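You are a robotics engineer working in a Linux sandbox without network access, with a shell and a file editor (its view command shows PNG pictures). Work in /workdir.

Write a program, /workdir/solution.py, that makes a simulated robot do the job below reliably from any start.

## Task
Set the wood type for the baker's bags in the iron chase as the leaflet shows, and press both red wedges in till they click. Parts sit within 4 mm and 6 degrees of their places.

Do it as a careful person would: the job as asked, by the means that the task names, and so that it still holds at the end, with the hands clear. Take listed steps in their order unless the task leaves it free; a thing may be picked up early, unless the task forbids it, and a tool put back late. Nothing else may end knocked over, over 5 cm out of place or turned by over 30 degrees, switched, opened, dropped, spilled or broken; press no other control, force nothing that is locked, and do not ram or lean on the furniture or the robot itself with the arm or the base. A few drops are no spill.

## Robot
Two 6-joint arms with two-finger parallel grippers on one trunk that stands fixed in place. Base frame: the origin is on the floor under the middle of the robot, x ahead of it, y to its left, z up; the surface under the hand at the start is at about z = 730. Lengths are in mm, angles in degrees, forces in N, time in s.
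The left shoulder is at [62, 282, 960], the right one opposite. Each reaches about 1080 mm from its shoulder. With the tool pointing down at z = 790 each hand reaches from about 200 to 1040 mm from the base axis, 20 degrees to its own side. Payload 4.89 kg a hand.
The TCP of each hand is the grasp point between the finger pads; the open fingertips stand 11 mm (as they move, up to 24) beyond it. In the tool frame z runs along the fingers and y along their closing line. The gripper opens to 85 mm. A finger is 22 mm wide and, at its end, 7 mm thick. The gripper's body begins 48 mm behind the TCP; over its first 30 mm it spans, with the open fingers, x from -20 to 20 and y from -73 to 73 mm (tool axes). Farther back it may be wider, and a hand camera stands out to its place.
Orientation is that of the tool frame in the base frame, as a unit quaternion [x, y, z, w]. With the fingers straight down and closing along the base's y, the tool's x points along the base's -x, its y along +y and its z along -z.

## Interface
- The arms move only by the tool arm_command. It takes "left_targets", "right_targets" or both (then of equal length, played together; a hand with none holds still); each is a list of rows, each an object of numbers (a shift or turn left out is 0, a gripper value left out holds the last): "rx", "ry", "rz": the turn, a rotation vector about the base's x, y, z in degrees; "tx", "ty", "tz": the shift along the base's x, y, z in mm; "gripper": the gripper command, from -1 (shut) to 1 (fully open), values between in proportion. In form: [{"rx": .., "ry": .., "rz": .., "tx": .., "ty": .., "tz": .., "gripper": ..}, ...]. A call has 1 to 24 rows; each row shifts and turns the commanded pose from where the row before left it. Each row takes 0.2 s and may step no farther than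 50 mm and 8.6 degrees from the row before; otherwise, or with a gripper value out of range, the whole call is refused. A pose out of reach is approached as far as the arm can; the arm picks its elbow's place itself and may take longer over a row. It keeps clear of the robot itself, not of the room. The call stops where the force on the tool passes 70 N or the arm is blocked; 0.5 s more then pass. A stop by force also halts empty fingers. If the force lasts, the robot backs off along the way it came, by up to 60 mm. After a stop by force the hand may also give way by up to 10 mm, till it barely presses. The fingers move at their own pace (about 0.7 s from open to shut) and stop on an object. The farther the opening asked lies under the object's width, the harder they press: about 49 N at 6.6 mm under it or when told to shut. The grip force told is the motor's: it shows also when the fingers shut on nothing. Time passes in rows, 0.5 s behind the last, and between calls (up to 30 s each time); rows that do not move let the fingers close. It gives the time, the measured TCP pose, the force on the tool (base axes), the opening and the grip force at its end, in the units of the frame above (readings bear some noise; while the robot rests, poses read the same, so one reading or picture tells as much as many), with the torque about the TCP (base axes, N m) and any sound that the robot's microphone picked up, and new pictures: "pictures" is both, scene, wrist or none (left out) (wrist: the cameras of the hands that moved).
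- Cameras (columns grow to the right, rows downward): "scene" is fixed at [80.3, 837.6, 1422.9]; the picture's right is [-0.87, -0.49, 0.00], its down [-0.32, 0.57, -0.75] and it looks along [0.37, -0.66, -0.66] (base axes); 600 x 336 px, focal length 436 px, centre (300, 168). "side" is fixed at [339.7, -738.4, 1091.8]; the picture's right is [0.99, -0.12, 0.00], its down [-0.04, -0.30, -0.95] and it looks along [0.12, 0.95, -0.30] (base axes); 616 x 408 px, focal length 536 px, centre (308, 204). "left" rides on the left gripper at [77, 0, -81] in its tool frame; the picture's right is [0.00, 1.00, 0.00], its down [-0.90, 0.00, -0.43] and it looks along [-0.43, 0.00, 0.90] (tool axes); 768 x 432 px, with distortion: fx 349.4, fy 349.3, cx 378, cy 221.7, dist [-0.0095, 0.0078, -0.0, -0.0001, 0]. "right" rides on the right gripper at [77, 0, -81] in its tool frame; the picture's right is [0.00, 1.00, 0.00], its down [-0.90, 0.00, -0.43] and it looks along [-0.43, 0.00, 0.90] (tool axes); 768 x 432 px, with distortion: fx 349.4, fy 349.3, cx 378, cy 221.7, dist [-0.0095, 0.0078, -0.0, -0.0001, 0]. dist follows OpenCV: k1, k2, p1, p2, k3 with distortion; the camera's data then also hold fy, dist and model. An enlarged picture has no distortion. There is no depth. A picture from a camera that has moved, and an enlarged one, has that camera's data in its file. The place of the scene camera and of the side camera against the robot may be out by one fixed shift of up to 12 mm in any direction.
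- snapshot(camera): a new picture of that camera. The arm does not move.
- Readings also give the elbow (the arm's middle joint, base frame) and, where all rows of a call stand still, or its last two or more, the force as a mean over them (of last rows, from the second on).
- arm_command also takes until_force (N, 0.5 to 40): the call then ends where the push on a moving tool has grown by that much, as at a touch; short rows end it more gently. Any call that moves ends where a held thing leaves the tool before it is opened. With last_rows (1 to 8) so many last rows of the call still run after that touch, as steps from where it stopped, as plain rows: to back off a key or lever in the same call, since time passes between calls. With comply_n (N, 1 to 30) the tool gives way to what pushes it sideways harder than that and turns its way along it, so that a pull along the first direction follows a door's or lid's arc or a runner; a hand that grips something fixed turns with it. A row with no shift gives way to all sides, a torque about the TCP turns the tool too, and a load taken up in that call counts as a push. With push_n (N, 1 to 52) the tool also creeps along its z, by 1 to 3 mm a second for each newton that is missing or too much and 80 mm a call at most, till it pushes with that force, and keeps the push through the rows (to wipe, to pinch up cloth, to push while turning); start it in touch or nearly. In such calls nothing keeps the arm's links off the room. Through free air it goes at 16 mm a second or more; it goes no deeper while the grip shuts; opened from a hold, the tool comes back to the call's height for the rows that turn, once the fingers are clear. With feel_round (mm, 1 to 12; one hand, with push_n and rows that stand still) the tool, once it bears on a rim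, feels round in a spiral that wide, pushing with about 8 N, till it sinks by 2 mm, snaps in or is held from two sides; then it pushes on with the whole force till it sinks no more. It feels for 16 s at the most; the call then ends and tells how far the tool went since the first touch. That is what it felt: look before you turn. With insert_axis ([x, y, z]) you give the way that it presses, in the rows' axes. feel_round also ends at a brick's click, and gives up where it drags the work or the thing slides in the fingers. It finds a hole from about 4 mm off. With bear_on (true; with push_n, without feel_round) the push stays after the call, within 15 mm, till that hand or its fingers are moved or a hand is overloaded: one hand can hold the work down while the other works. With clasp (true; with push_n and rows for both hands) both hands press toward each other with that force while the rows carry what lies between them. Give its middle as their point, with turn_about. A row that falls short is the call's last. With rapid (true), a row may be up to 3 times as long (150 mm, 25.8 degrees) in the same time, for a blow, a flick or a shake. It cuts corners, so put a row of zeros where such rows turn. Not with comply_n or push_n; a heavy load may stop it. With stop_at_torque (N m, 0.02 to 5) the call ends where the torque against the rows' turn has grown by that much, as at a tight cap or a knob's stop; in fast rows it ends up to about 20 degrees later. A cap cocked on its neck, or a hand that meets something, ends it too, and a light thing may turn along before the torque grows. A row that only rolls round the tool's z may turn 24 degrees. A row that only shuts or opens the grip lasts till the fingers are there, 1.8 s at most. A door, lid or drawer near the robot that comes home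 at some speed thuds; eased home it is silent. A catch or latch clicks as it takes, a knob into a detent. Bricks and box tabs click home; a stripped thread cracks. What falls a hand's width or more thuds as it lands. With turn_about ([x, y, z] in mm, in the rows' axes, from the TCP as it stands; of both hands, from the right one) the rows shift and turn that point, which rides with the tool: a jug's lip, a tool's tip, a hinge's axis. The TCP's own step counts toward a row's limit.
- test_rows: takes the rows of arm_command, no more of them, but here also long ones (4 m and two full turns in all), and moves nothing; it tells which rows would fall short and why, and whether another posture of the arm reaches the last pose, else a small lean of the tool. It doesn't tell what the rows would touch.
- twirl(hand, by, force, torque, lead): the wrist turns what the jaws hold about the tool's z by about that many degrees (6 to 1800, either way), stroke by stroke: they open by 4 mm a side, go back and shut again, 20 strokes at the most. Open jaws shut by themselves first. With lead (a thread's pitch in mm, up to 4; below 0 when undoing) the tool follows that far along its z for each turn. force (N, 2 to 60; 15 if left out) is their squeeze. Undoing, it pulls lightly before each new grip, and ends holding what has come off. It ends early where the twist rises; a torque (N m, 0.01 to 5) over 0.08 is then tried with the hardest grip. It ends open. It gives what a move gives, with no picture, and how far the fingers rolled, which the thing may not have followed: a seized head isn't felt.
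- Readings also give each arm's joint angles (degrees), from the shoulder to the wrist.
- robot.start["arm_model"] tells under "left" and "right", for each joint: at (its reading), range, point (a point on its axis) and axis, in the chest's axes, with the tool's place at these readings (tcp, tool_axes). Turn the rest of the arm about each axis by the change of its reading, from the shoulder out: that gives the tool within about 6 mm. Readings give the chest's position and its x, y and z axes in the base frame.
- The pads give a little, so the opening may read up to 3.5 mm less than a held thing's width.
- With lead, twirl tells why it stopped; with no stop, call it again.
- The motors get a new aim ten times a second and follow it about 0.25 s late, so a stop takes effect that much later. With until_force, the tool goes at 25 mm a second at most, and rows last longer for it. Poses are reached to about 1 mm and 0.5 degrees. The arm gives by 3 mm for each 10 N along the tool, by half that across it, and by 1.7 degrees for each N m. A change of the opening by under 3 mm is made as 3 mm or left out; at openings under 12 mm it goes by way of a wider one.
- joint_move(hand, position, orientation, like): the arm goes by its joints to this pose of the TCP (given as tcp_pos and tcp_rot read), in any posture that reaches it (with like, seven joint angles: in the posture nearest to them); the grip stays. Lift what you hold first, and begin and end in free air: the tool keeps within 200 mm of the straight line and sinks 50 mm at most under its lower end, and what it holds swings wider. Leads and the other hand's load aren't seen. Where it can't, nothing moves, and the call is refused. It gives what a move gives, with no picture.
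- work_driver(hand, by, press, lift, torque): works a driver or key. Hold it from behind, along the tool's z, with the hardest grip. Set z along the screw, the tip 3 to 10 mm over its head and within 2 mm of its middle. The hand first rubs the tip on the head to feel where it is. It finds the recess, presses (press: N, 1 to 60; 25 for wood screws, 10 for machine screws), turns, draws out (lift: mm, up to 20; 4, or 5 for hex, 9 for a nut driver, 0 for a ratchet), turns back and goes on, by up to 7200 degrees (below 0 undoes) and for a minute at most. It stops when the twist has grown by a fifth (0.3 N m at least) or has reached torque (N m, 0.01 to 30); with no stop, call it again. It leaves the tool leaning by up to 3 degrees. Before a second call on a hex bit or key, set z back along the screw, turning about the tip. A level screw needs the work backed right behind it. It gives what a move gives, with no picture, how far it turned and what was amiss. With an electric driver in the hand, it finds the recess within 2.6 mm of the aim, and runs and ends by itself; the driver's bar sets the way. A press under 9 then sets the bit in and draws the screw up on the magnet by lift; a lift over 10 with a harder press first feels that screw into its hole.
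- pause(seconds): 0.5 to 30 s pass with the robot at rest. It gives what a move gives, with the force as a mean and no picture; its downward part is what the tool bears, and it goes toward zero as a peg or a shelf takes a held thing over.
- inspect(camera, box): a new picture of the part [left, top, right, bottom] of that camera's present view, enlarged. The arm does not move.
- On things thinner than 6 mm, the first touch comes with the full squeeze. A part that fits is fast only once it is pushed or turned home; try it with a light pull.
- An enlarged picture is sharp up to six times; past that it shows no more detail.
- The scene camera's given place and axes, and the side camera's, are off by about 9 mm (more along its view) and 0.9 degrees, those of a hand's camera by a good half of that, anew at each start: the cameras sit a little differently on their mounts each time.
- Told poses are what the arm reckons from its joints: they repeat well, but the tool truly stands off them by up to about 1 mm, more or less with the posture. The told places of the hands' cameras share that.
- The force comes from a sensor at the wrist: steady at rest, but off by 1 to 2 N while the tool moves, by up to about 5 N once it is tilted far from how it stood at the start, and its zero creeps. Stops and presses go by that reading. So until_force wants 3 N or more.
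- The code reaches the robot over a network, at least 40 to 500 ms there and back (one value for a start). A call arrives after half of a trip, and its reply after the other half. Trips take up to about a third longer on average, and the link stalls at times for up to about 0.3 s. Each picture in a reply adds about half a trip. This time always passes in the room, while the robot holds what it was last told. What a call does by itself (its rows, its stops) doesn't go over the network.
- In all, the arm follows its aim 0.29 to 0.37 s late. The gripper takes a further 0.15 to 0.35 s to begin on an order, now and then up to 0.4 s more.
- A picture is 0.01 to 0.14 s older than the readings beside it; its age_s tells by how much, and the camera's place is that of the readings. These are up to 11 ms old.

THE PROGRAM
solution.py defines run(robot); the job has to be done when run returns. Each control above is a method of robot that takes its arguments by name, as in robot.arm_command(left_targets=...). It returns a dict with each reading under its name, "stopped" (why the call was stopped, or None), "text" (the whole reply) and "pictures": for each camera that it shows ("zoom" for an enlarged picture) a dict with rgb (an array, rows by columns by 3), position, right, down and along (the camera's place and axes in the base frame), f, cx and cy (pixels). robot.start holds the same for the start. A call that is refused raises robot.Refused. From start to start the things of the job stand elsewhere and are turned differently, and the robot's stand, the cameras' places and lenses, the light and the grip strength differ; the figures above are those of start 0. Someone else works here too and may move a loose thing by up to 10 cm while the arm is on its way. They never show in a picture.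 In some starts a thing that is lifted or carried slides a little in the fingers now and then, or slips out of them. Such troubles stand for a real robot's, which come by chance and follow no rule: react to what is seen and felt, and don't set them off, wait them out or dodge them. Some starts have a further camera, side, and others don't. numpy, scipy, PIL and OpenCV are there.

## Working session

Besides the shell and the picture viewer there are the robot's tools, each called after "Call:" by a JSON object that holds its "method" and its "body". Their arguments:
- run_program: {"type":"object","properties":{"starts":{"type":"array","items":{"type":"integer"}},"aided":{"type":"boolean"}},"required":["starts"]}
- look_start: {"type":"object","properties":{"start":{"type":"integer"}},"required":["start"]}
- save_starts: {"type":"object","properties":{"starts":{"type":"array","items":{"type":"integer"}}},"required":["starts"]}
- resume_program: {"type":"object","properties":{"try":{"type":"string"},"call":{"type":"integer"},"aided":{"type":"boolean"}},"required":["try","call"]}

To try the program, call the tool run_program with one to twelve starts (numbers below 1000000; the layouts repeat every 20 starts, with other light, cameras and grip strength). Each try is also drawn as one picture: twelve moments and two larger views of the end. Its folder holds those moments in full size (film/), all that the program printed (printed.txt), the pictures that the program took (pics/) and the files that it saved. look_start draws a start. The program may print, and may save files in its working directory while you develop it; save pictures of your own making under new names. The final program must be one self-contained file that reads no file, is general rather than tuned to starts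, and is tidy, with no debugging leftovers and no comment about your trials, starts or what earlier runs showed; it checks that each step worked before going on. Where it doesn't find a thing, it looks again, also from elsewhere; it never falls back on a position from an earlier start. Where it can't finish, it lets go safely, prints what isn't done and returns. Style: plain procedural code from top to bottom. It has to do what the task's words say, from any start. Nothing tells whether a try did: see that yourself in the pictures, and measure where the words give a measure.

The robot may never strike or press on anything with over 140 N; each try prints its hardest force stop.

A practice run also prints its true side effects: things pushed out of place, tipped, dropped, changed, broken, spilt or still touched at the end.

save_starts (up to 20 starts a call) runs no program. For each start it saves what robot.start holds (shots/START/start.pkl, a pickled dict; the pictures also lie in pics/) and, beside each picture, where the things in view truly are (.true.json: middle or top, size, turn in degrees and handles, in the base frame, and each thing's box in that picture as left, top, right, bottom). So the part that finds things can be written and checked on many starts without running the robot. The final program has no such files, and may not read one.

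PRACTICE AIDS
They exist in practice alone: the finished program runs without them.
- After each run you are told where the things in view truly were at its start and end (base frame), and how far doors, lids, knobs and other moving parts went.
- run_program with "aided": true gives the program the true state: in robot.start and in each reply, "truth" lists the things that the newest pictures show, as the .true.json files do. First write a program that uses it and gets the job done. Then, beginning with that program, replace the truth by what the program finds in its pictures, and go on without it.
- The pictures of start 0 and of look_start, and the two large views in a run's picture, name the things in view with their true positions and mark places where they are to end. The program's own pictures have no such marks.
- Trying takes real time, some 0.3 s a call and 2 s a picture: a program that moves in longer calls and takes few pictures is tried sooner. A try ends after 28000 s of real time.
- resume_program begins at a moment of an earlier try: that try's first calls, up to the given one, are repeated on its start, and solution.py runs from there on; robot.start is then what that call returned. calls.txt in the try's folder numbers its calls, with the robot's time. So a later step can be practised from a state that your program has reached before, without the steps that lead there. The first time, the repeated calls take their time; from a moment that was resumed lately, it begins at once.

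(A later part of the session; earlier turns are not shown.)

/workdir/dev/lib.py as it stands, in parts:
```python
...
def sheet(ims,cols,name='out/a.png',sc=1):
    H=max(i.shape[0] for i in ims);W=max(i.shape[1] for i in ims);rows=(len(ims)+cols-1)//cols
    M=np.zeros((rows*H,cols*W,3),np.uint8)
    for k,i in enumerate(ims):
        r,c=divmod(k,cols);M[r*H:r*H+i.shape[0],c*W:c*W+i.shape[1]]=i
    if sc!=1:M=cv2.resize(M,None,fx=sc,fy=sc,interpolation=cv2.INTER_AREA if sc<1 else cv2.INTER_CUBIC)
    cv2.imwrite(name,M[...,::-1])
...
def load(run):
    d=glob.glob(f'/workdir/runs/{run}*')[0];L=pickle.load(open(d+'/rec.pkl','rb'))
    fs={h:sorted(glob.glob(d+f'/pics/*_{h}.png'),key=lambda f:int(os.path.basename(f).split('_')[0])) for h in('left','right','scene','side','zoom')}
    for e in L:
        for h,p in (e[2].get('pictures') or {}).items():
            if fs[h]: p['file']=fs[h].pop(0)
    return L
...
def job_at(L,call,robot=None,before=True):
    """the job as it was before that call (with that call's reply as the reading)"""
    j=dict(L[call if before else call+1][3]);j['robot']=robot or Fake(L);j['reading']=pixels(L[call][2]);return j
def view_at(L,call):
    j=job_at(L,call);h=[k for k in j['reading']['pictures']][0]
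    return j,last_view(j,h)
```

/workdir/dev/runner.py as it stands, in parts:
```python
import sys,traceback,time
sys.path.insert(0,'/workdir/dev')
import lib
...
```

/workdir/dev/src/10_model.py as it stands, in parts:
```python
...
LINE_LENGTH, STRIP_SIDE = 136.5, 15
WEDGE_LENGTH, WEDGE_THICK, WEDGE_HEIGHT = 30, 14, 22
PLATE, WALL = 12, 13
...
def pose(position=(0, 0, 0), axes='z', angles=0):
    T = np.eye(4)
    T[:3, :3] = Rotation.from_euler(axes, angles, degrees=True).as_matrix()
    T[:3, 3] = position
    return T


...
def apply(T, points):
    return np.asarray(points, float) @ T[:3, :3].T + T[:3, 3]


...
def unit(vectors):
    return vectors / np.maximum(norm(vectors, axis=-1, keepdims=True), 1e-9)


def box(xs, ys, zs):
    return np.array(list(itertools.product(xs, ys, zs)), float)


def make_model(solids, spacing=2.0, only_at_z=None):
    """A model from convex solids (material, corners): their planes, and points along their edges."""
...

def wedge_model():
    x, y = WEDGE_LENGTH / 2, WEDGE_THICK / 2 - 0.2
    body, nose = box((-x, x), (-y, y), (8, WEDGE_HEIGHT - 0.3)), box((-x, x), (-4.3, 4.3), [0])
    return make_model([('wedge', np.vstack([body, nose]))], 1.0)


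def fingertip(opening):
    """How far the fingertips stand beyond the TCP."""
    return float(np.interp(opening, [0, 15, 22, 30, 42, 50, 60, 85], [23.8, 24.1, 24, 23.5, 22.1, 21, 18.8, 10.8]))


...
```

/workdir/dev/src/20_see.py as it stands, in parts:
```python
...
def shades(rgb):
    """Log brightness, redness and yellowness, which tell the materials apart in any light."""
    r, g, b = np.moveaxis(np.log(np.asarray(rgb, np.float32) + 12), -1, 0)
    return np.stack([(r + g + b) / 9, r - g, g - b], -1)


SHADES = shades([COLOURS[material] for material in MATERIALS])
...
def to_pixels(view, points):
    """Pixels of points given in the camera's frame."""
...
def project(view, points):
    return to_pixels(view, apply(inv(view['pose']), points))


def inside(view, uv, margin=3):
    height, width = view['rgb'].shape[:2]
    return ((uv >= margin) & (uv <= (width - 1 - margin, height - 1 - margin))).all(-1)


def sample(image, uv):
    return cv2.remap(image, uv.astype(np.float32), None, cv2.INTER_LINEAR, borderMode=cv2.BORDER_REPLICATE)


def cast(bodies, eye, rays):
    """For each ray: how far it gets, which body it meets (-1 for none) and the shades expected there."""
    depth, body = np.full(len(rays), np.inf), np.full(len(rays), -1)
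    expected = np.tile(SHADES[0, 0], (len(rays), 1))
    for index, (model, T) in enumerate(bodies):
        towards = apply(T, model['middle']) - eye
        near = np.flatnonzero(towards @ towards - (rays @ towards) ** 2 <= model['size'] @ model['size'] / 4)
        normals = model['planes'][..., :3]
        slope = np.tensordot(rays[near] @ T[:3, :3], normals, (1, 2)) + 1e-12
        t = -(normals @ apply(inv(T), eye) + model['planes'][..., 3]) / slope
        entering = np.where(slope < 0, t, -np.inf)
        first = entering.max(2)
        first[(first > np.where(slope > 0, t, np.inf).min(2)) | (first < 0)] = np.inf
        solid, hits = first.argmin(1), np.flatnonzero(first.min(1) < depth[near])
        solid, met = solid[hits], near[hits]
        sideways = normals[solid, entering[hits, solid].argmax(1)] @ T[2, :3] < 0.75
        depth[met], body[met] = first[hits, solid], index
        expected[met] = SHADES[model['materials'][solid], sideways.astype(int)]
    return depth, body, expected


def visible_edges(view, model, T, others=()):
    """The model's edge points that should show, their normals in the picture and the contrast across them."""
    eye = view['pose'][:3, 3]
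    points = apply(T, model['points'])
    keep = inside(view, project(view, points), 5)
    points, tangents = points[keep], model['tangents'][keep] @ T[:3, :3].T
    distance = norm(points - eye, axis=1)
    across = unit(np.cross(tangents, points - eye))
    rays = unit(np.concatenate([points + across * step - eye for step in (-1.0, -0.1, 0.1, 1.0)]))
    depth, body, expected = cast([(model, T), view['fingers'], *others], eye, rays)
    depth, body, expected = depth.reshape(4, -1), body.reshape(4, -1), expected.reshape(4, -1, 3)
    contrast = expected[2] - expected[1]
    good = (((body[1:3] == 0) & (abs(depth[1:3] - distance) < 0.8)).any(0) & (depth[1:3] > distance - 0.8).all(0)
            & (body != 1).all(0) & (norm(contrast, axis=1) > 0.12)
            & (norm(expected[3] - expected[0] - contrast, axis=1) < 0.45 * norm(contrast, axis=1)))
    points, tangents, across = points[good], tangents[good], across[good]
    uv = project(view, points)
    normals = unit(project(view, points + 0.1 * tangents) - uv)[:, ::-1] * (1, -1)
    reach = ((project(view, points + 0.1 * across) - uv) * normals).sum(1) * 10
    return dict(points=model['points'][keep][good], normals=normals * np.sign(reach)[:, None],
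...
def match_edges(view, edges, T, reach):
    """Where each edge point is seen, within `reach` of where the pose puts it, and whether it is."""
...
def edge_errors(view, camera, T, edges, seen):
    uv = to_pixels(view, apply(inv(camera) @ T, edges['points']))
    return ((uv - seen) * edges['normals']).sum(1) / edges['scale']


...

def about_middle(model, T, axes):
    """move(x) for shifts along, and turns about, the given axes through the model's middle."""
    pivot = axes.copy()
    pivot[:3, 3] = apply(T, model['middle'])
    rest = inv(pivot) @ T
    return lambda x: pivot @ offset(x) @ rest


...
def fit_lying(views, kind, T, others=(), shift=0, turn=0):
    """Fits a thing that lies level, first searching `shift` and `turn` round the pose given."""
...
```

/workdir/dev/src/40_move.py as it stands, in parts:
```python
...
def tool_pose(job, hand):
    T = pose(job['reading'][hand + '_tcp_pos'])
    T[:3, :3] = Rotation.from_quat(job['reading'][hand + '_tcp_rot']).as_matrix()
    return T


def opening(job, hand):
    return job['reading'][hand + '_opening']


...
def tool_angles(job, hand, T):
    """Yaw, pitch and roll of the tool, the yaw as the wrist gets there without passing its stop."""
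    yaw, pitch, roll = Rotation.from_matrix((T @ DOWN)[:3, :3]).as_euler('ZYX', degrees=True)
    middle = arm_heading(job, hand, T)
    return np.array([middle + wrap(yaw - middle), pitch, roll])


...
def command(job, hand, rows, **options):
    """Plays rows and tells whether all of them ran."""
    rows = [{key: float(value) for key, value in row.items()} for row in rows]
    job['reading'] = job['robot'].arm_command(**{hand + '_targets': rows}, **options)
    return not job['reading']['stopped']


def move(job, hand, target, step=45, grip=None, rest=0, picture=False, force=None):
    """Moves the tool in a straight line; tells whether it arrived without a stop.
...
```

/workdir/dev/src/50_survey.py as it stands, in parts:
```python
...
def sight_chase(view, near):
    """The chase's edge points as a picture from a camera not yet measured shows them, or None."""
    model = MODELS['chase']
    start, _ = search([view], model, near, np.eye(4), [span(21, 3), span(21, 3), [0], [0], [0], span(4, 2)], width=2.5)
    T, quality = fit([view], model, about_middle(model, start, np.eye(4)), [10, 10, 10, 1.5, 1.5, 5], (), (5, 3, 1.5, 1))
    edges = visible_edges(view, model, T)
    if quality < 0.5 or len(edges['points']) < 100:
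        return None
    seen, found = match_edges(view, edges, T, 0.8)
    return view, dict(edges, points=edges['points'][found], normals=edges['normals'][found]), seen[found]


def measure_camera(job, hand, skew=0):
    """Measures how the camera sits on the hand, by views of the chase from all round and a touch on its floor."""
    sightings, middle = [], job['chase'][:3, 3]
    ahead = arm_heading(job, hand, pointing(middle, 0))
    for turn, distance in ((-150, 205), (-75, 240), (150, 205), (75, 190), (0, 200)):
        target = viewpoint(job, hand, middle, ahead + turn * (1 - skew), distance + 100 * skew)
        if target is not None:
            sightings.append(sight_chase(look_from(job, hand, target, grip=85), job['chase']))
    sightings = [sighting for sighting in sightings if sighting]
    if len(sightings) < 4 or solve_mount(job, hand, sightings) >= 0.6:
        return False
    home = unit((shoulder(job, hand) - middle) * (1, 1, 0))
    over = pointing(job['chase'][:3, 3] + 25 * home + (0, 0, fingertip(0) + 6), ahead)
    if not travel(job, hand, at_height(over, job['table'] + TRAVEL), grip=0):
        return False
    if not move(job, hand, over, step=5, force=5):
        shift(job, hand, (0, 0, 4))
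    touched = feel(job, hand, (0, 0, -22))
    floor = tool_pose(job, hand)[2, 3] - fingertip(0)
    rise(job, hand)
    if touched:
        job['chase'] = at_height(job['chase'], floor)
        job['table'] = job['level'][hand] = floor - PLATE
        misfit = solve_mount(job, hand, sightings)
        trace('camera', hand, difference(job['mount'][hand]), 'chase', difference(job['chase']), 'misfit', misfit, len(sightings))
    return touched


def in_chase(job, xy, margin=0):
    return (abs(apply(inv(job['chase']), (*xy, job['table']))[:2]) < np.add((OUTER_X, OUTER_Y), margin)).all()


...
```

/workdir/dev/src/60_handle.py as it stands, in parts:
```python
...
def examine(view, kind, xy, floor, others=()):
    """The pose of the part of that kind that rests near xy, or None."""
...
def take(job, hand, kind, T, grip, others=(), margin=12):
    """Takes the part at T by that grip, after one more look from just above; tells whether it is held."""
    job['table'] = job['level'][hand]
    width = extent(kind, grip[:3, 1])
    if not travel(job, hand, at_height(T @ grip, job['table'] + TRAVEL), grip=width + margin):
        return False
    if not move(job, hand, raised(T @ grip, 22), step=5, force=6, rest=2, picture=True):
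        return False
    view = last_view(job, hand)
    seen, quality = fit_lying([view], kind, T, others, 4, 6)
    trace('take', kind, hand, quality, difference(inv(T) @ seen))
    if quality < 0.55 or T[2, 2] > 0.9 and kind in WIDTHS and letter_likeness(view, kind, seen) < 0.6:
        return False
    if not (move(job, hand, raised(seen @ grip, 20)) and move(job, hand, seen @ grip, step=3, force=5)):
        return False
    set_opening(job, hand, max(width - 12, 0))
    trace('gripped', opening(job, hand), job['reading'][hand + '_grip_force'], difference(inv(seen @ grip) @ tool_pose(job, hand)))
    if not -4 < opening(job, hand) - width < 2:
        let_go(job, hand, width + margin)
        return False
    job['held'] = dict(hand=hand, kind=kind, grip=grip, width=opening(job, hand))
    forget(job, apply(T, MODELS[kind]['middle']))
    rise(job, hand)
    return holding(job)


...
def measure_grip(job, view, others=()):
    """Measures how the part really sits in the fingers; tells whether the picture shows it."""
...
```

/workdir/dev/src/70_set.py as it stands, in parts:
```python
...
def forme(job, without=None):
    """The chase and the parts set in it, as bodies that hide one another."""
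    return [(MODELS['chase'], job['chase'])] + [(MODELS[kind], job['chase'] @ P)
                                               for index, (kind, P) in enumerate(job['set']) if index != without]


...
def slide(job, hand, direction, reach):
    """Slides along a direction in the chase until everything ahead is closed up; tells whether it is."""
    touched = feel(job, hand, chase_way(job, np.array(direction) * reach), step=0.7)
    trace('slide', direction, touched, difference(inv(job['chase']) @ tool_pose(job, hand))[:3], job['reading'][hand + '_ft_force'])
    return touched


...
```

```bash
cd /workdir; sed 's/stopped in row \([0-9]*\) (\(left\|right\) hand): the force on the tool changed.*/TOUCH row \1/; s/np.float64//g' runs/010_start0/trace.txt | grep "] gripped\|] take" | awk -F'[][]' '$2>=276' | cut -c1-200; cat > /tmp/b.py <<'E'
import sys; sys.path.insert(0,'/workdir/dev')
from lib import *
L=load('010');ims=[]
cs=[c for c in range(249,385) if L[c][2].get('pictures') and (c==250 or c>=275)]
print(cs)
for c in cs:
    j,v=view_at(L,c);im=np.uint8(np.clip(v['rgb'],0,255))[100:400,230:530].copy();cv2.putText(im,str(c),(4,16),0,0.6,(255,255,0),2);ims.append(im)
sheet(ims,6,sc=0.85)
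for c in range(296,313):
    j=job_at(L,c);h='right';print(c,len(L[c][1].get(h+'_targets',[])),tool_pose(j,h)[:3,3],tool_angles(j,h,tool_pose(j,h)),opening(j,h),j['reading'][h+'_grip_force'],j['reading'][h+'_ft_force'],(j['reading']['stopped'] or '')[:60])
E
python3 /tmp/b.py
```

```text
[278] take wedge left 0.85 [ 0.69 -0.01 -0.12  0.   -1.01  0.  ]
[281] gripped 30.00 48.90 [-0.08  0.46 -0.31  0.1   0.05  0.14]
[296] take wedge right 0.80 [-0.35 -0.01 -1.1  -0.    0.39 -0.  ]
[299] gripped 30.00 49.00 [-0.12  0.55 -0.04 -0.21 -0.11 -0.22]
[306] take wedge right 0.86 [ 0.11 -0.    0.   -0.   -0.3   0.  ]
[309] gripped 30.00 48.40 [-0.29  0.16 -0.1   0.45 -0.09  0.25]
[320] take wedge right 0.84 [ 0.88 -0.01 -0.4  -0.   -0.35 -0.  ]
[323] gripped 30.40 49.70 [-0.05 -0.05 -0.68 -0.12  0.29  0.16]
[338] take wedge right 0.80 [-0.05 -0.24 -0.01 -0.   -0.    0.54]
[341] gripped 30.00 48.80 [ 0.25 -0.46 -0.21  0.07 -0.09 -0.23]
[356] take wedge left 0.83 [-0.33 -0.01 -0.34  0.    0.25 -0.  ]
[359] gripped 30.00 48.70 [-0.87 -0.25 -0.15  0.04 -0.12  0.28]
[377] take wedge right 0.89 [-0.23 -0.82 -0.    0.    0.   -0.19]
[380] gripped 30.00 48.40 [ 0.33 -0.1   0.29 -0.08 -0.14  0.12]
[250, 275, 276, 278, 284, 293, 296, 303, 304, 306, 314, 317, 320, 328, 336, 338, 344, 350, 353, 356, 365, 375, 377, 384]
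296 12 [ 526.8 -159.2  779. ] [139.44 -33.06   0.07] 42.6 0.1 [-0.7, 0.4, 0.3] 
297 1 [ 526.5 -158.3  777. ] [139.44 -33.06   0.07] 42.6 0.1 [-0.6, 0.0, 0.2] 
298 7 [ 526.2 -158.4  757.3] [139.44 -33.06   0.07] 42.6 0.1 [-0.6, 0.3, 0.5] 
299 1 [ 526.2 -158.4  757.4] [139.97 -33.11   0.07] 30.0 49.0 [-1.4, 0.1, 0.8] 
300 4 [ 526.  -158.5  825.7] [139.97 -33.11   0.07] 30.0 48.2 [-1.0, 0.3, -0.2] 
301 4 [ 526.  -158.3  826.3] [139.87   0.25   0.03] 30.0 48.4 [-0.2, -0.9, -0.9] 
302 24 [ 490.2 -104.1  826. ] [62.67  0.31 -0.08] 18.2 0.2 [-0.6, -0.3, -0.6] stopped in row 10 (right hand): the held thing left the tool
303 9 [500.4 -99.1 831.2] [21.86  9.86 -0.2 ] 85.1 0.1 [-0.9, -0.3, -0.1] 
304 4 [ 485.  -186.2  831.1] [12.79  9.93 -0.04] 85.1 0.0 [-0.8, -0.1, -0.1] 
305 6 [ 476.6 -189.2  825.8] [-22.37  -0.05   0.36] 41.4 0.0 [-0.8, -0.1, -0.9] 
306 12 [ 476.4 -189.3  778.9] [-22.26   0.04   0.22] 41.4 0.1 [-0.7, -0.4, -0.4] 
307 1 [ 476.4 -189.3  777. ] [-22.26   0.04   0.22] 41.4 0.0 [-0.4, -0.2, -0.5] 
308 7 [ 476.3 -189.5  756.7] [-22.84   0.34  -0.07] 41.4 0.1 [-0.9, -0.2, -0.5] 
309 1 [ 476.2 -189.4  756.8] [-22.84  -0.09  -0.45] 30.0 48.4 [-1.3, -0.4, 0.0] 
310 4 [ 475.9 -189.5  825. ] [-22.84  -0.11  -0.56] 30.0 48.8 [-0.3, -0.3, -1.0] 
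311 5 [419.7  10.4 825.1] [-22.37  -0.09   0.13] 17.5 0.0 [-0.8, -0.4, -0.6] stopped in row 5 (right hand): the held thing left the tool;
312 3 [419.7  10.2 839.4] [-22.37  -0.2    0.16] 17.5 0.0 [-0.5, -0.4, -0.7] stopped in row 1 (right hand): the held thing left the tool;
```

View /workdir/out/a.png

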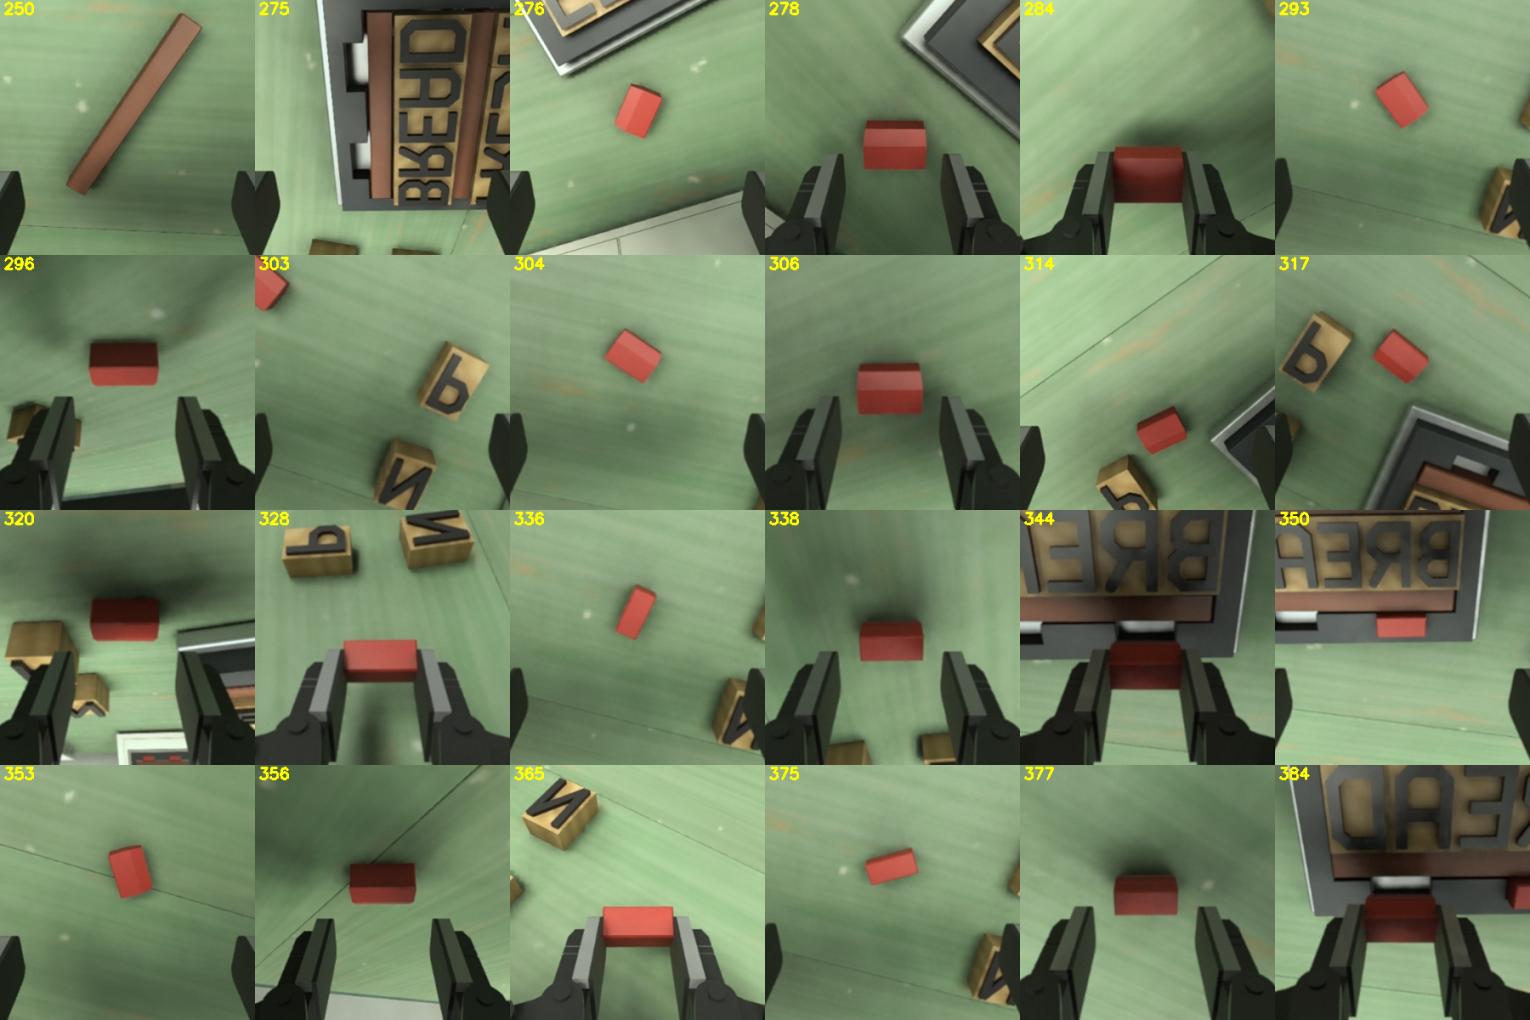

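```bash
cd /workdir; cat >> dev/lib.py <<'E'
def zoomed(view,kind,T,others=(),half=40,k=5,gain=1.4):
    c=project(view,apply(T,MODELS[kind]['middle']));o=np.int32(c)-half
    im=cv2.warpAffine(np.uint8(np.clip(view['rgb']*gain,0,255)),np.float32([[k,0,-o[0]*k+(k-1)/2],[0,k,-o[1]*k+(k-1)/2]]),(2*half*k,2*half*k),flags=cv2.INTER_CUBIC)
    e=visible_edges(view,MODELS[kind],T,others)
    if len(e['points']):
        seen,found=match_edges(view,e,T,.8);err=abs(edge_errors(view,view['pose'],T,e,seen))
        for q,f,r in zip(project(view,apply(T,e['points'])),found,err):
            cv2.circle(im,tuple((((q-o)*k+(k-1)/2)*16).astype(int)),18,(0,255,255) if f and r<max(.55,.9/e['scale']) else (255,0,255) if f else (255,255,0),-1,cv2.LINE_AA,4)
    return im
E
cat > /tmp/b.py <<'E'
import sys; sys.path.insert(0,'/workdir/dev')
from lib import *
L=load('010');ims=[]
j,v=view_at(L,250);T,q=fit_lying([v],'strip',pose((504.2,312.2,730.1),'z',-30.9));ims.append(zoomed(v,'strip',T,half=120,k=2))
j,v=view_at(L,275);T,q=fit_lying([v],'strip',j['chase']@pose((0,-44.5,0)),forme(j));ims.append(zoomed(v,'strip',T,forme(j),half=120,k=2))
for c in (284,328,344,384,240):
    j,v=view_at(L,c);o=forme(j) if c>340 or c==240 else ();measure_grip(j,v,o);h=j['held'];ims.append(zoomed(v,h['kind'],v['tool']@inv(h['grip']),o,half=60 if c!=240 else 80,k=4 if c!=240 else 3))
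for c,xy in ((306,(476,-189)),(320,(480,-2)),(338,(516,-149.5)),(336,(516,-149.5))):
    j,v=view_at(L,c);T=examine(v,'wedge',xy,j['table']);ims.append(zoomed(v,'wedge',T,half=60,k=4))
j,v=view_at(L,350);T,q=fit_lying([v],'wedge',j['chase']@pose((35,-58.5,1)),forme(j));ims.append(zoomed(v,'wedge',T,forme(j),half=60,k=4))
sheet(ims,4,sc=.8)
E
python3 /tmp/b.py | cut -c1-100
```

```text
in hand 0.65 [ 0.   -0.64  0.73  0.92 -0.    0.  ]
in hand 0.98 [ 0.    0.19 -1.67  3.38 -0.   -0.  ]
in hand 0.65 [ 0.01 -1.08 -0.66 -3.03 -0.   -0.01]
in hand 0.69 [-0.07 -1.76 -3.22 -2.2   0.   -0.  ]
in hand 0.85 [-0.04  0.04 -2.    0.   -1.72 -0.01]
examine wedge [(np.float64(0.86), 0), (np.float64(0.86), 0), (np.float64(0.68), 0), (np.float64(0.65
examine wedge [(np.float64(0.84), 0), (np.float64(0.33), 0), (np.float64(0.33), 0), (np.float64(0.41
examine wedge [(np.float64(0.8), 1), (np.float64(0.8), 1), (np.float64(0.8), 1), (np.float64(0.8), 1
examine wedge [(np.float64(0.87), 1), (np.float64(0.87), 1), (np.float64(0.83), 1), (np.float64(0.83
```

View /workdir/out/a.png

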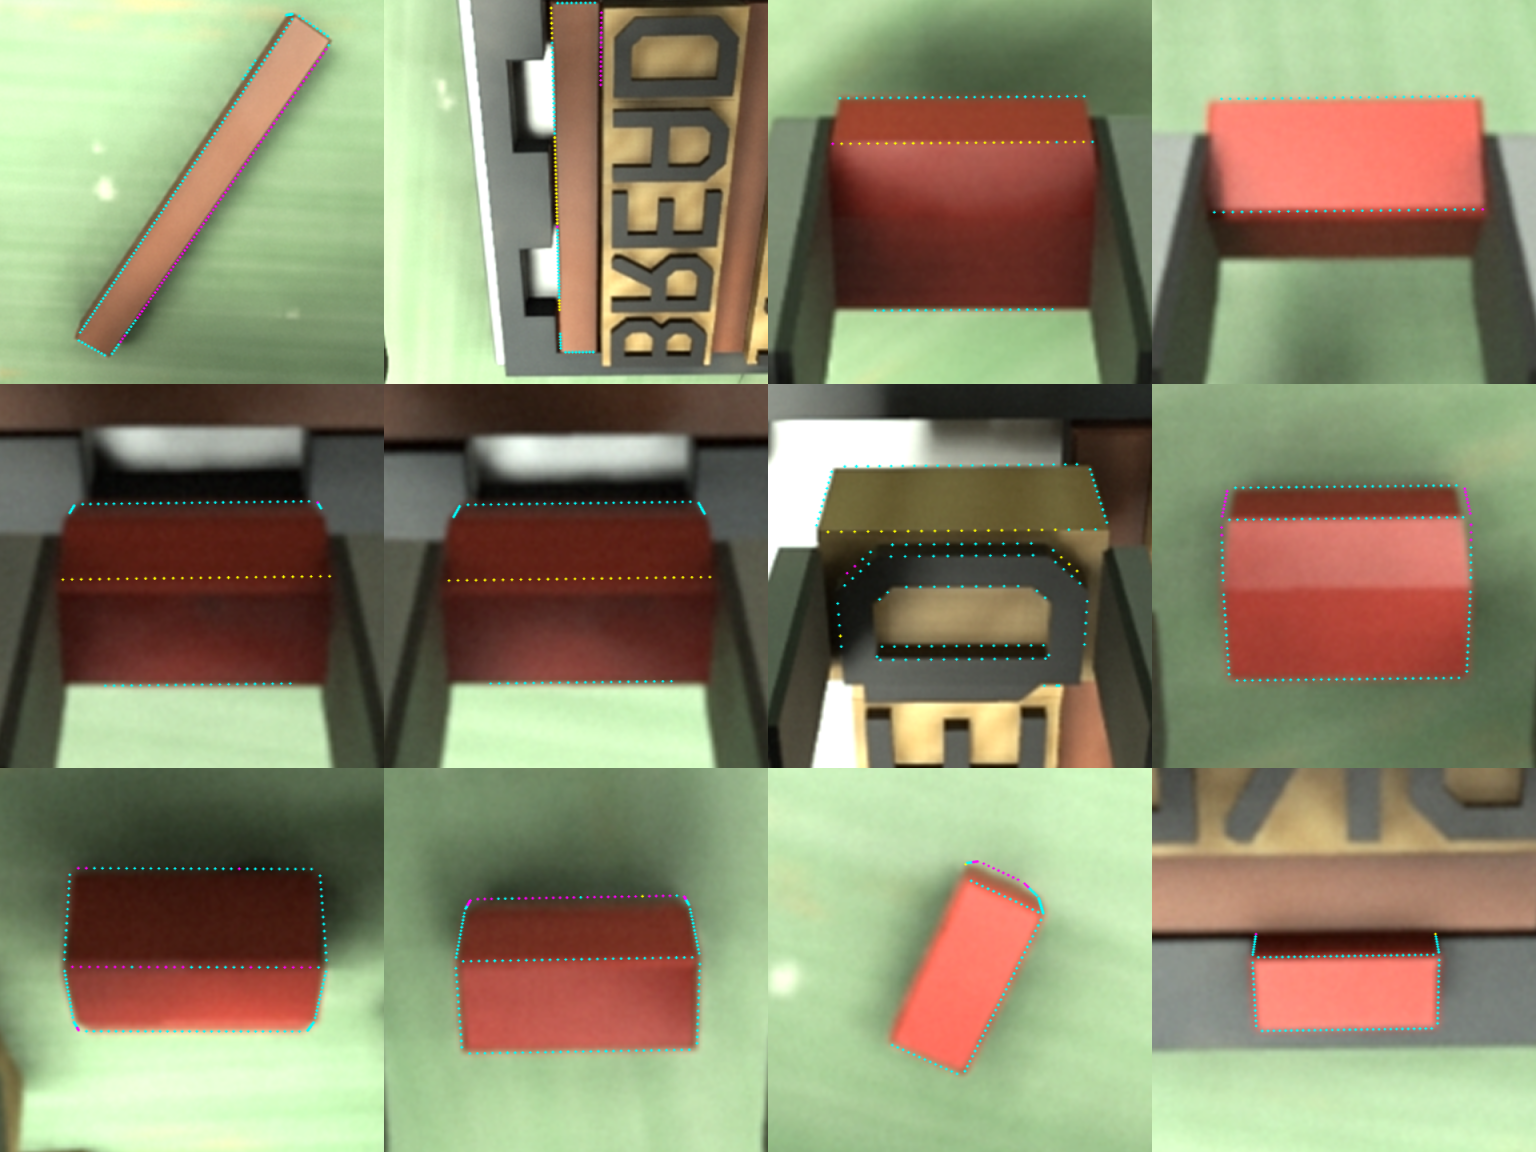

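```bash
cd /workdir; cat > dev/calw.py <<'E'
import sys; sys.path.insert(0,'/workdir/dev')
from lib import *
import lib
lib.trace=lambda *a:None
L=load('010');data=[]
for c,xy in ((276,(687,86)),(278,(687,86)),(293,(516,-149)),(296,(516,-149)),(304,(476,-189)),(306,(476,-189)),(317,(478,2)),(320,(478,2)),(336,(516,-149.5)),(338,(516,-149.5)),(353,(595,455)),(356,(595,455)),(375,(516,-149)),(377,(516,-149))):
    j,v=view_at(L,c);T=examine(v,'wedge',xy,j['table']);data.append((v,T))
def corners(p):
    l,t,H,hn,tn,ln=p
    ring=lambda x,y,z:[(x,y,z),(-x,y,z),(-x,-y,z),(x,-y,z)]
    return np.array(ring(ln,tn,0)+ring(l,t,hn)+ring(l,t,H))
E=[(4*k+i,4*k+(i+1)%4) for k in range(3) for i in range(4)]+[(i,i+4) for i in range(8)]
p=np.array([15,7,22,9,4.3,14.]);X=np.zeros((len(data),4));ss=np.linspace(.15,.85,9)
def world(p,x,T,e):
    C=corners(p);a,b=C[e[:,0].astype(int)],C[e[:,1].astype(int)];P=a+(b-a)*e[:,2:]
    W=apply(T@pose(),P);c=apply(T,(0,0,11));low=apply(T,C)[:,2].min()-apply(T,MODELS['wedge']['solids'][0])[:,2].min()
    return apply(pose(c+(x[0],x[1],x[3]-low),'z',x[2]),W-c)
for it,reach in enumerate((1.2,1,.8,.6,.6)):
    obs=[]
    for (v,T),x in zip(data,X):
        e=np.array([(a,b,s) for a,b in E for s in ss]);W=world(p,x,T,e);e2=e+(0,0,.01);W2=world(p,x,T,e2)
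        Cw=world(p,x,T,np.array([(i,i,0) for i in range(12)]));m=make_model([('wedge',Cw)]);eye=v['pose'][:3,3]
        d,b,_=cast([(m,np.eye(4)),v['fingers']],eye,unit(W+0.02*unit(Cw.mean(0)-W)-eye));ok=(b==0)&(abs(d-norm(W-eye,axis=1))<.3)
        uv=project(v,W);n=unit(project(v,W2)-uv)[:,::-1]*(1,-1);sc=349/norm(W-eye,axis=1).mean()
        st=np.arange(-16,17)/4*max(1,reach*sc/3);col=sample(v['rgb'],uv[:,None]+n[:,None]*st[:,None]);g=norm(gaussian_filter1d(col,2.5,axis=1,order=1),axis=2)
        g2=np.where((abs(st)<=reach*sc)&(g>=np.roll(g,1,1))&(g>np.roll(g,-1,1)),g,0);k=g2.argmax(1);ok&=g2.max(1)>1.2
        obs.append((e[ok],(uv+n*st[k][:,None])[ok],n[ok],sc))
    def res(z):
        r=[((project(v,world(z[:6],x,T,e))-s)*n).sum(1)/sc for (v,T),x,(e,s,n,sc) in zip(data,z[6:].reshape(-1,4),obs)]
        return np.concatenate(r+[z[6:].reshape(-1,4)[:,3]*1.0])
    z=least_squares(res,np.r_[p,X.ravel()],loss='cauchy',f_scale=.25).x;p=z[:6];X=z[6:].reshape(-1,4)
    print(p,np.median(abs(res(z))),X[:,3])
E
python3 dev/calw.py
```

```text
[15.06  6.72 21.63  8.08  4.11 14.03] 0.0963960209621133 [-0.08  0.03  0.41  0.08  1.28  0.51  0.18 -0.15 -0.07 -0.7   0.05  0.02 -0.18 -0.32]
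[15.07  6.7  21.63  8.06  4.12 14.03] 0.1028771544395927 [-0.13 -0.    0.17  0.09  1.39  0.48  0.14 -0.26  0.01 -0.66  0.05 -0.01 -0.2  -0.45]
[15.05  6.72 21.59  8.05  4.1  14.04] 0.09466013972464002 [-0.13  0.02  0.36  0.13  1.67  0.55  1.38 -0.15  0.02 -0.52  0.07  0.02 -0.12 -0.29]
[15.06  6.75 21.56  8.06  4.09 14.02] 0.09716525208795923 [-0.08  0.03  0.21  0.09  2.16  0.55  0.91 -0.24  0.03 -0.51  0.05 -0.02 -0.16 -0.43]
[15.06  6.75 21.57  8.05  4.11 14.02] 0.10203865139456704 [-0.09  0.    0.16  0.1   1.91  0.5   0.63 -0.29  0.02 -0.67  0.06 -0.06 -0.2  -0.53]
```

```bash
cd /workdir; python3 - <<'E'
p='dev/src/10_model.py';s=open(p).read()
s=s.replace("WEDGE_LENGTH, WEDGE_THICK, WEDGE_HEIGHT = 30, 14, 22","WEDGE_LENGTH, WEDGE_THICK, WEDGE_HEIGHT = 30, 13.5, 21.6")
a=s.index('def wedge_model');b=s.index('def fingertip')
s=s[:a]+'''def wedge_model():
    x, y = WEDGE_LENGTH / 2, WEDGE_THICK / 2
    body, nose = box((-x, x), (-y, y), (8, WEDGE_HEIGHT)), box((1 - x, x - 1), (-4.1, 4.1), [0])
    return make_model([('wedge', np.vstack([body, nose]))], 1.0)


'''+s[b:]
open(p,'w').write(s)
p='dev/src/20_see.py';s=open(p).read()
a=s.index('def cast');b=s.index('def about_middle')
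s=s[:a]+'''def cast(bodies, eye, rays):
    """For each ray: how far it gets, which body it meets (-1 for none), its material and the face's normal."""
    depth, body = np.full(len(rays), np.inf), np.full(len(rays), -1)
    material, facing = np.zeros(len(rays), int), np.tile([0.0, 0, 1], (len(rays), 1))
    for index, (model, T) in enumerate(bodies):
        towards = apply(T, model['middle']) - eye
        near = np.flatnonzero(towards @ towards - (rays @ towards) ** 2 <= model['size'] @ model['size'] / 4)
        normals = model['planes'][..., :3]
        slope = np.tensordot(rays[near] @ T[:3, :3], normals, (1, 2)) + 1e-12
        t = -(normals @ apply(inv(T), eye) + model['planes'][..., 3]) / slope
        entering = np.where(slope < 0, t, -np.inf)
        first = entering.max(2)
        first[(first > np.where(slope > 0, t, np.inf).min(2)) | (first < 0)] = np.inf
        solid, hits = first.argmin(1), np.flatnonzero(first.min(1) < depth[near])
        solid, met = solid[hits], near[hits]
        depth[met], body[met], material[met] = first[hits, solid], index, model['materials'][solid]
        facing[met] = normals[solid, entering[hits, solid].argmax(1)] @ T[:3, :3].T
    return depth, body, material, facing


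def visible_edges(view, model, T, others=()):
    """The model's edge points that should show, their normals in the picture and the contrast across them.

    A crease, between two faces of one material, may show with any contrast or none.
    """
    eye = view['pose'][:3, 3]
    points = apply(T, model['points'])
    keep = inside(view, project(view, points), 5)
    points, tangents = points[keep], model['tangents'][keep] @ T[:3, :3].T
    distance = norm(points - eye, axis=1)
    across = unit(np.cross(tangents, points - eye))
    rays = unit(np.concatenate([points + across * step - eye for step in (-1.0, -0.1, 0.1, 1.0)]))
    depth, body, material, facing = (np.array(np.split(met, 4))
                                     for met in cast([(model, T), view['fingers'], *others], eye, rays))
    expected = SHADES[material, np.int32(facing[..., 2] < 0.75)]
    contrast = expected[3] - expected[0]
    crease = (body == 0).all(0) & (material == material[0]).all(0)
    distinct = np.where(crease, norm(facing[2] - facing[1], axis=1) > 0.2, norm(contrast, axis=1) > 0.12)
    good = (((body[1:3] == 0) & (abs(depth[1:3] - distance) < 0.8)).any(0) & (depth[1:3] > distance - 0.8).all(0)
            & (body != 1).all(0) & distinct & (material[0] == material[1]) & (material[2] == material[3])
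            & (~crease | (norm(expected[2] - expected[1] - contrast, axis=1) < 0.05)))
    points, tangents, across = points[good], tangents[good], across[good]
    uv = project(view, points)
    normals = unit(project(view, points + 0.1 * tangents) - uv)[:, ::-1] * (1, -1)
    reach = ((project(view, points + 0.1 * across) - uv) * normals).sum(1) * 10
    return dict(points=model['points'][keep][good], normals=normals * np.sign(reach)[:, None], crease=crease[good],
                contrast=contrast[good], scale=float(np.median(abs(reach))) if good.any() else 1.0)


def edge_scores(view, edges, poses, width):
    """For each pose, how much of the expected contrast the picture has within `width` of the edges."""
    chosen = np.flatnonzero(edges['contrast'].any(1))
    if len(chosen) < 8:
        return np.zeros(len(poses))
    points, normals, contrast = (edges[key][chosen[::1 + len(chosen) // 200]] for key in ('points', 'normals', 'contrast'))
    relative = inv(view['pose']) @ np.asarray(poses)
    uv = to_pixels(view, points @ relative[:, :3, :3].transpose(0, 2, 1) + relative[:, None, :3, 3])
    step = normals * max(1.5, width * edges['scale'])
    change = sample(view['shades'], uv + step) - sample(view['shades'], uv - step)
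    return np.clip((change * contrast).sum(2) / (contrast ** 2).sum(1), -0.3, 0.8).mean(1) / 0.8


def match_edges(view, edges, T, reach):
    """Where each edge point is seen, within `reach` of where the pose puts it, and whether it is."""
    uv = project(view, apply(T, edges['points']))
    half = int(2 * max(1.5, reach * edges['scale'])) + 8
    steps = np.arange(-half, half + 1) / 2
    middles, along = uv[:, None] + edges['normals'][:, None] * steps[:, None], edges['normals'][:, None, ::-1] * (1, -1)
    colours = sum(sample(view['rgb'], middles + along * aside) for aside in (-1, 0, 1)) / 3
    strength = norm(gaussian_filter1d(colours, 1.8, axis=1, order=1), axis=2)
    smooth = shades(gaussian_filter1d(colours, 1.5, axis=1))
    contrast = edges['contrast'][:, None]
    share = ((smooth[:, 12:] - smooth[:, :-12]) * contrast).sum(2) / ((contrast ** 2).sum(2) + 1e-9)
    sharpness = norm(smooth[:, 8:-4] - smooth[:, 4:-8], axis=2) / 0.16
    share = np.where(edges['crease'][:, None], np.maximum(share, np.minimum(sharpness, 0.5)), share)
    before, here, after, steps = strength[:, 5:-7], strength[:, 6:-6], strength[:, 7:-5], steps[6:-6]
    merit = np.clip(share, 0, 1) * np.sqrt(here) * ((here >= before) & (here > after) & (share > 0.22))
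    rows, best = np.arange(len(uv)), (merit / (1 + (steps / steps[-1]) ** 2)).argmax(1)
    before, here, after = before[rows, best], here[rows, best], after[rows, best]
    shift = steps[best] + (after - before) / np.maximum(4 * (2 * here - before - after), 1e-6)
    found = merit[rows, best] > 0
    return uv + edges['normals'] * np.where(found, shift, 0)[:, None], found


def edge_errors(view, camera, T, edges, seen):
    uv = to_pixels(view, apply(inv(camera) @ T, edges['points']))
    return ((uv - seen) * edges['normals']).sum(1) / edges['scale']


def sighting(view, edges, T, reach):
    """The view, those of the edge points that it shows, and where."""
    seen, found = match_edges(view, edges, T, reach)
    return view, {key: value if key == 'scale' else value[found] for key, value in edges.items()}, seen[found]


def fit(views, model, move, spreads, others=(), reaches=(3, 1.5, 0.8)):
    """Fits the pose move(x) to the edges in the pictures; x is expected within `spreads` of zero.

    Gives the pose and the share of the edge points that are seen where it puts them.
    """
    x, spreads, quality = np.zeros(len(spreads)), np.array(spreads, float), 0
    for reach in reaches:
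        expected = [(view, visible_edges(view, model, move(x), others)) for view in views]
        matches = [sighting(view, edges, move(x), reach) for view, edges in expected if len(edges['points']) >= 8]
        if sum(len(seen) for _, _, seen in matches) < 12:
            return move(x), 0.0

        def errors(y):
            return np.concatenate([edge_errors(view, view['pose'], move(y), *rest) for view, *rest in matches])

        slopes = np.column_stack([errors(x + 0.01 * e) - errors(x) for e in np.eye(len(x))]) / 0.01
        for soft in (reach / 2, reach / 3, reach / 4, reach / 4):
            left = errors(x)
            weighted = slopes.T / (1 + (left / soft) ** 2)
            x = x - np.linalg.solve(weighted @ slopes + np.diag(spreads ** -2), weighted @ left + x / spreads ** 2)
        slack = np.concatenate([np.full(len(seen), max(0.6, 1.1 / edges['scale'])) for _, edges, seen in matches])
        counts = np.concatenate([1 - 0.6 * edges['crease'] for _, edges, _ in matches])
        quality = counts @ np.exp(-(errors(x) / slack) ** 4) / sum((1 - 0.6 * e['crease']).sum() for _, e in expected)
    return move(x), float(quality)


'''+s[b:]
open(p,'w').write(s)
p='dev/src/50_survey.py';s=open(p).read()
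s=s.replace('''    if quality < 0.5 or len(edges['points']) < 100:
        return None
    seen, found = match_edges(view, edges, T, 0.8)
    return view, dict(edges, points=edges['points'][found], normals=edges['normals'][found]), seen[found]
''','''    return sighting(view, edges, T, 0.8) if quality > 0.5 and len(edges['points']) > 100 else None
''').replace("[sighting for sighting in sightings if sighting]","[seen for seen in sightings if seen]")
open(p,'w').write(s)
E
cat > /tmp/c.py <<'E'
import sys; sys.path.insert(0,'/workdir/dev')
from lib import *
L=load('010')
for c in range(30,385):
    if not L[c][2].get('pictures') or not L[c][3]['held']: continue
    j,v=view_at(L,c);o=forme(j) if in_chase(j,v['tool'][:2,3]) else ();print(c,j['held']['kind'],end=' ');measure_grip(j,v,o)
for c,xy in ((276,(687,86)),(278,(687,86)),(293,(516,-149)),(296,(516,-149)),(304,(476,-189)),(306,(476,-189)),(317,(478,2)),(320,(478,2)),(336,(516,-149.5)),(338,(516,-149.5)),(353,(595,455)),(356,(595,455)),(375,(516,-149)),(377,(516,-149))):
    j,v=view_at(L,c);print(c,end=' ');T=examine(v,'wedge',xy,j['table'])
for c,xy in ((132,(323,-142)),(250,(504,312)),(258,(504,312))):
    j,v=view_at(L,c);T=examine(v,'strip',xy,j['table'])
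E
python3 /tmp/c.py | cut -c1-150
```

```text
44 F in hand 0.97 [-0.57  0.04  0.14 -0.    0.88 -0.02]
62 R in hand 0.96 [-0.46  0.04 -0.43  0.   -1.11 -0.01]
82 E in hand 0.93 [ 0.79 -0.11 -0.14  0.   -1.63 -0.01]
102 S in hand 0.95 [ 0.35  0.02  0.71  0.   -1.68 -0.01]
122 H in hand 0.99 [-0.44 -0.1   0.06  0.01 -0.9  -0.04]
142 strip in hand 0.78 [-0.02  0.2   5.09 -0.   -7.45 -0.08]
163 B in hand 0.94 [-0.15 -0.01  0.26  0.   -1.4  -0.01]
182 R in hand 0.94 [ 0.36  0.03 -0.37  0.   -1.52 -0.01]
200 E in hand 0.92 [-0.54  0.08 -1.21  0.   -1.92 -0.02]
222 A in hand 0.96 [-0.16  0.02  0.24  0.   -1.15 -0.02]
240 D in hand 0.93 [-0.03  0.05 -2.01  0.   -1.76 -0.02]
267 strip in hand 0.58 [  1.21  -0.02   6.62   0.   -17.69   0.  ]
284 wedge in hand 0.92 [ 0.   -0.12  0.27  0.72 -0.01  0.  ]
328 wedge in hand 0.99 [ 0.    0.12 -1.51  3.12 -0.   -0.  ]
344 wedge in hand 0.92 [-0.07 -0.29 -0.69  2.33 -0.   -0.01]
365 wedge in hand 0.91 [ 0.   -0.63  0.2   0.07 -0.   -0.  ]
384 wedge in hand 0.75 [-0.06  0.72 -0.3   2.66 -0.   -0.01]
276 examine wedge [(0.96, 0), (0.67, 0), (0.68, 0), (0.71, 1), (0.71, 1), (0.96, 0), (0.49, -1), (0.49, -1)] [680.17  76.89 736.85  38.18 103.85 103.8
278 examine wedge [(1.0, 0), (1.0, 0), (0.6, 0), (0.6, 0), (0.49, 1), (0.49, 1), (0.49, 1), (0.49, 1)] [679.68  77.07 736.85  38.39 103.68 103.68]
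293 examine wedge [(0.6, 0), (0.97, 0), (0.97, 0), (0.71, 1), (0.71, 1), (0.59, 0), (0.33, 1), (0.33, 1)] [ 508.34 -142.25  736.36   83.81   38.77   3
296 examine wedge [(0.85, 0), (0.84, 0), (0.68, 0), (0.71, 0), (0.84, 0), (0.32, 0), (0.31, 0), (0.32, 0)] [ 507.09 -141.58  736.37   83.74   38.99   
304 examine wedge [(0.97, 0), (0.43, 0), (0.97, 0), (0.47, 1), (0.47, 1), (0.43, 0), (0.25, 0), (0.65, -1)] [ 465.93 -185.2   736.36   78.5    52.39  
306 examine wedge [(1.0, 0), (1.0, 0), (0.62, 0), (0.61, 0), (0.5, -1), (0.5, -1), (0.52, -1), (0.52, -1)] [ 465.92 -185.4   736.36   78.46   52.49   
317 examine wedge [(0.97, 0), (0.97, 0), (0.7, 0), (0.15, -1), (0.15, -1), (0.28, 0), (0.35, 1), (0.35, 1)] [476.24  -9.07 736.36  65.2  -75.28 -75.28
320 examine wedge [(0.85, 0), (0.85, 0), (0.85, 0), (0.32, 0), (0.34, 0), (0.24, 0), (0.18, 0), (0.26, 0)] [476.91 -10.04 736.35  65.18 -75.31 -75.31]
336 examine wedge [(0.99, 1), (0.99, 1), (0.99, 1), (0.99, 1), (0.61, -1), (0.61, -1), (0.52, 0), (0.36, 0)] [ 515.99 -149.32  729.6     0.      0.   
338 examine wedge [(0.85, 1), (0.85, 1), (0.85, 1), (0.85, 1), (0.45, 0), (0.58, -1), (0.58, -1), (0.45, 0)] [ 516.18 -149.25  729.6     0.      0.   
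353 examine wedge [(0.93, 0), (0.6, 0), (0.72, 1), (0.72, 1), (0.58, 0), (0.37, 0), (0.93, 0), (0.51, 0)] [589.34 463.32 736.86  87.35  25.49  25.49]
356 examine wedge [(0.9, 0), (0.91, 0), (0.63, 0), (0.9, 0), (0.65, 0), (0.7, 0), (0.33, 0), (0.32, 0)] [588.47 463.36 736.85  87.1   26.67  26.67]
375 examine wedge [(0.99, 1), (0.99, 1), (0.21, 0), (0.99, 1), (0.99, 1), (0.5, 0), (0.39, 0), (0.73, -1)] [ 515.18 -149.35  729.6     0.      0.    1
377 examine wedge [(0.92, 1), (0.92, 1), (0.59, -1), (0.59, -1), (0.92, 1), (0.92, 1), (0.53, 0), (0.46, 0)] [ 514.55 -149.47  729.6    -0.     -0.   
examine strip [(0.97, 1), (0.97, 1), (0.24, 1), (0.24, 1), (0.06, 1), (0.06, 1), (0.0, 1), (0.0, 1)] [ 322.22 -141.8   729.61   -0.     -0.     90.38]
examine strip [(0.54, 1), (0.54, 1), (0.08, 1), (0.08, 1), (0.41, 1), (0.41, 1), (0.0, 1), (0.02, 1)] [504.22 312.2  730.1   -0.    -0.   -30.9 ]
examine strip [(0.65, 1), (0.65, 1), (0.08, 1), (0.08, 1), (0.42, 1), (0.42, 1), (0.0, 1), (0.0, 1)] [504.81 312.47 730.1    0.    -0.   -30.97]
```

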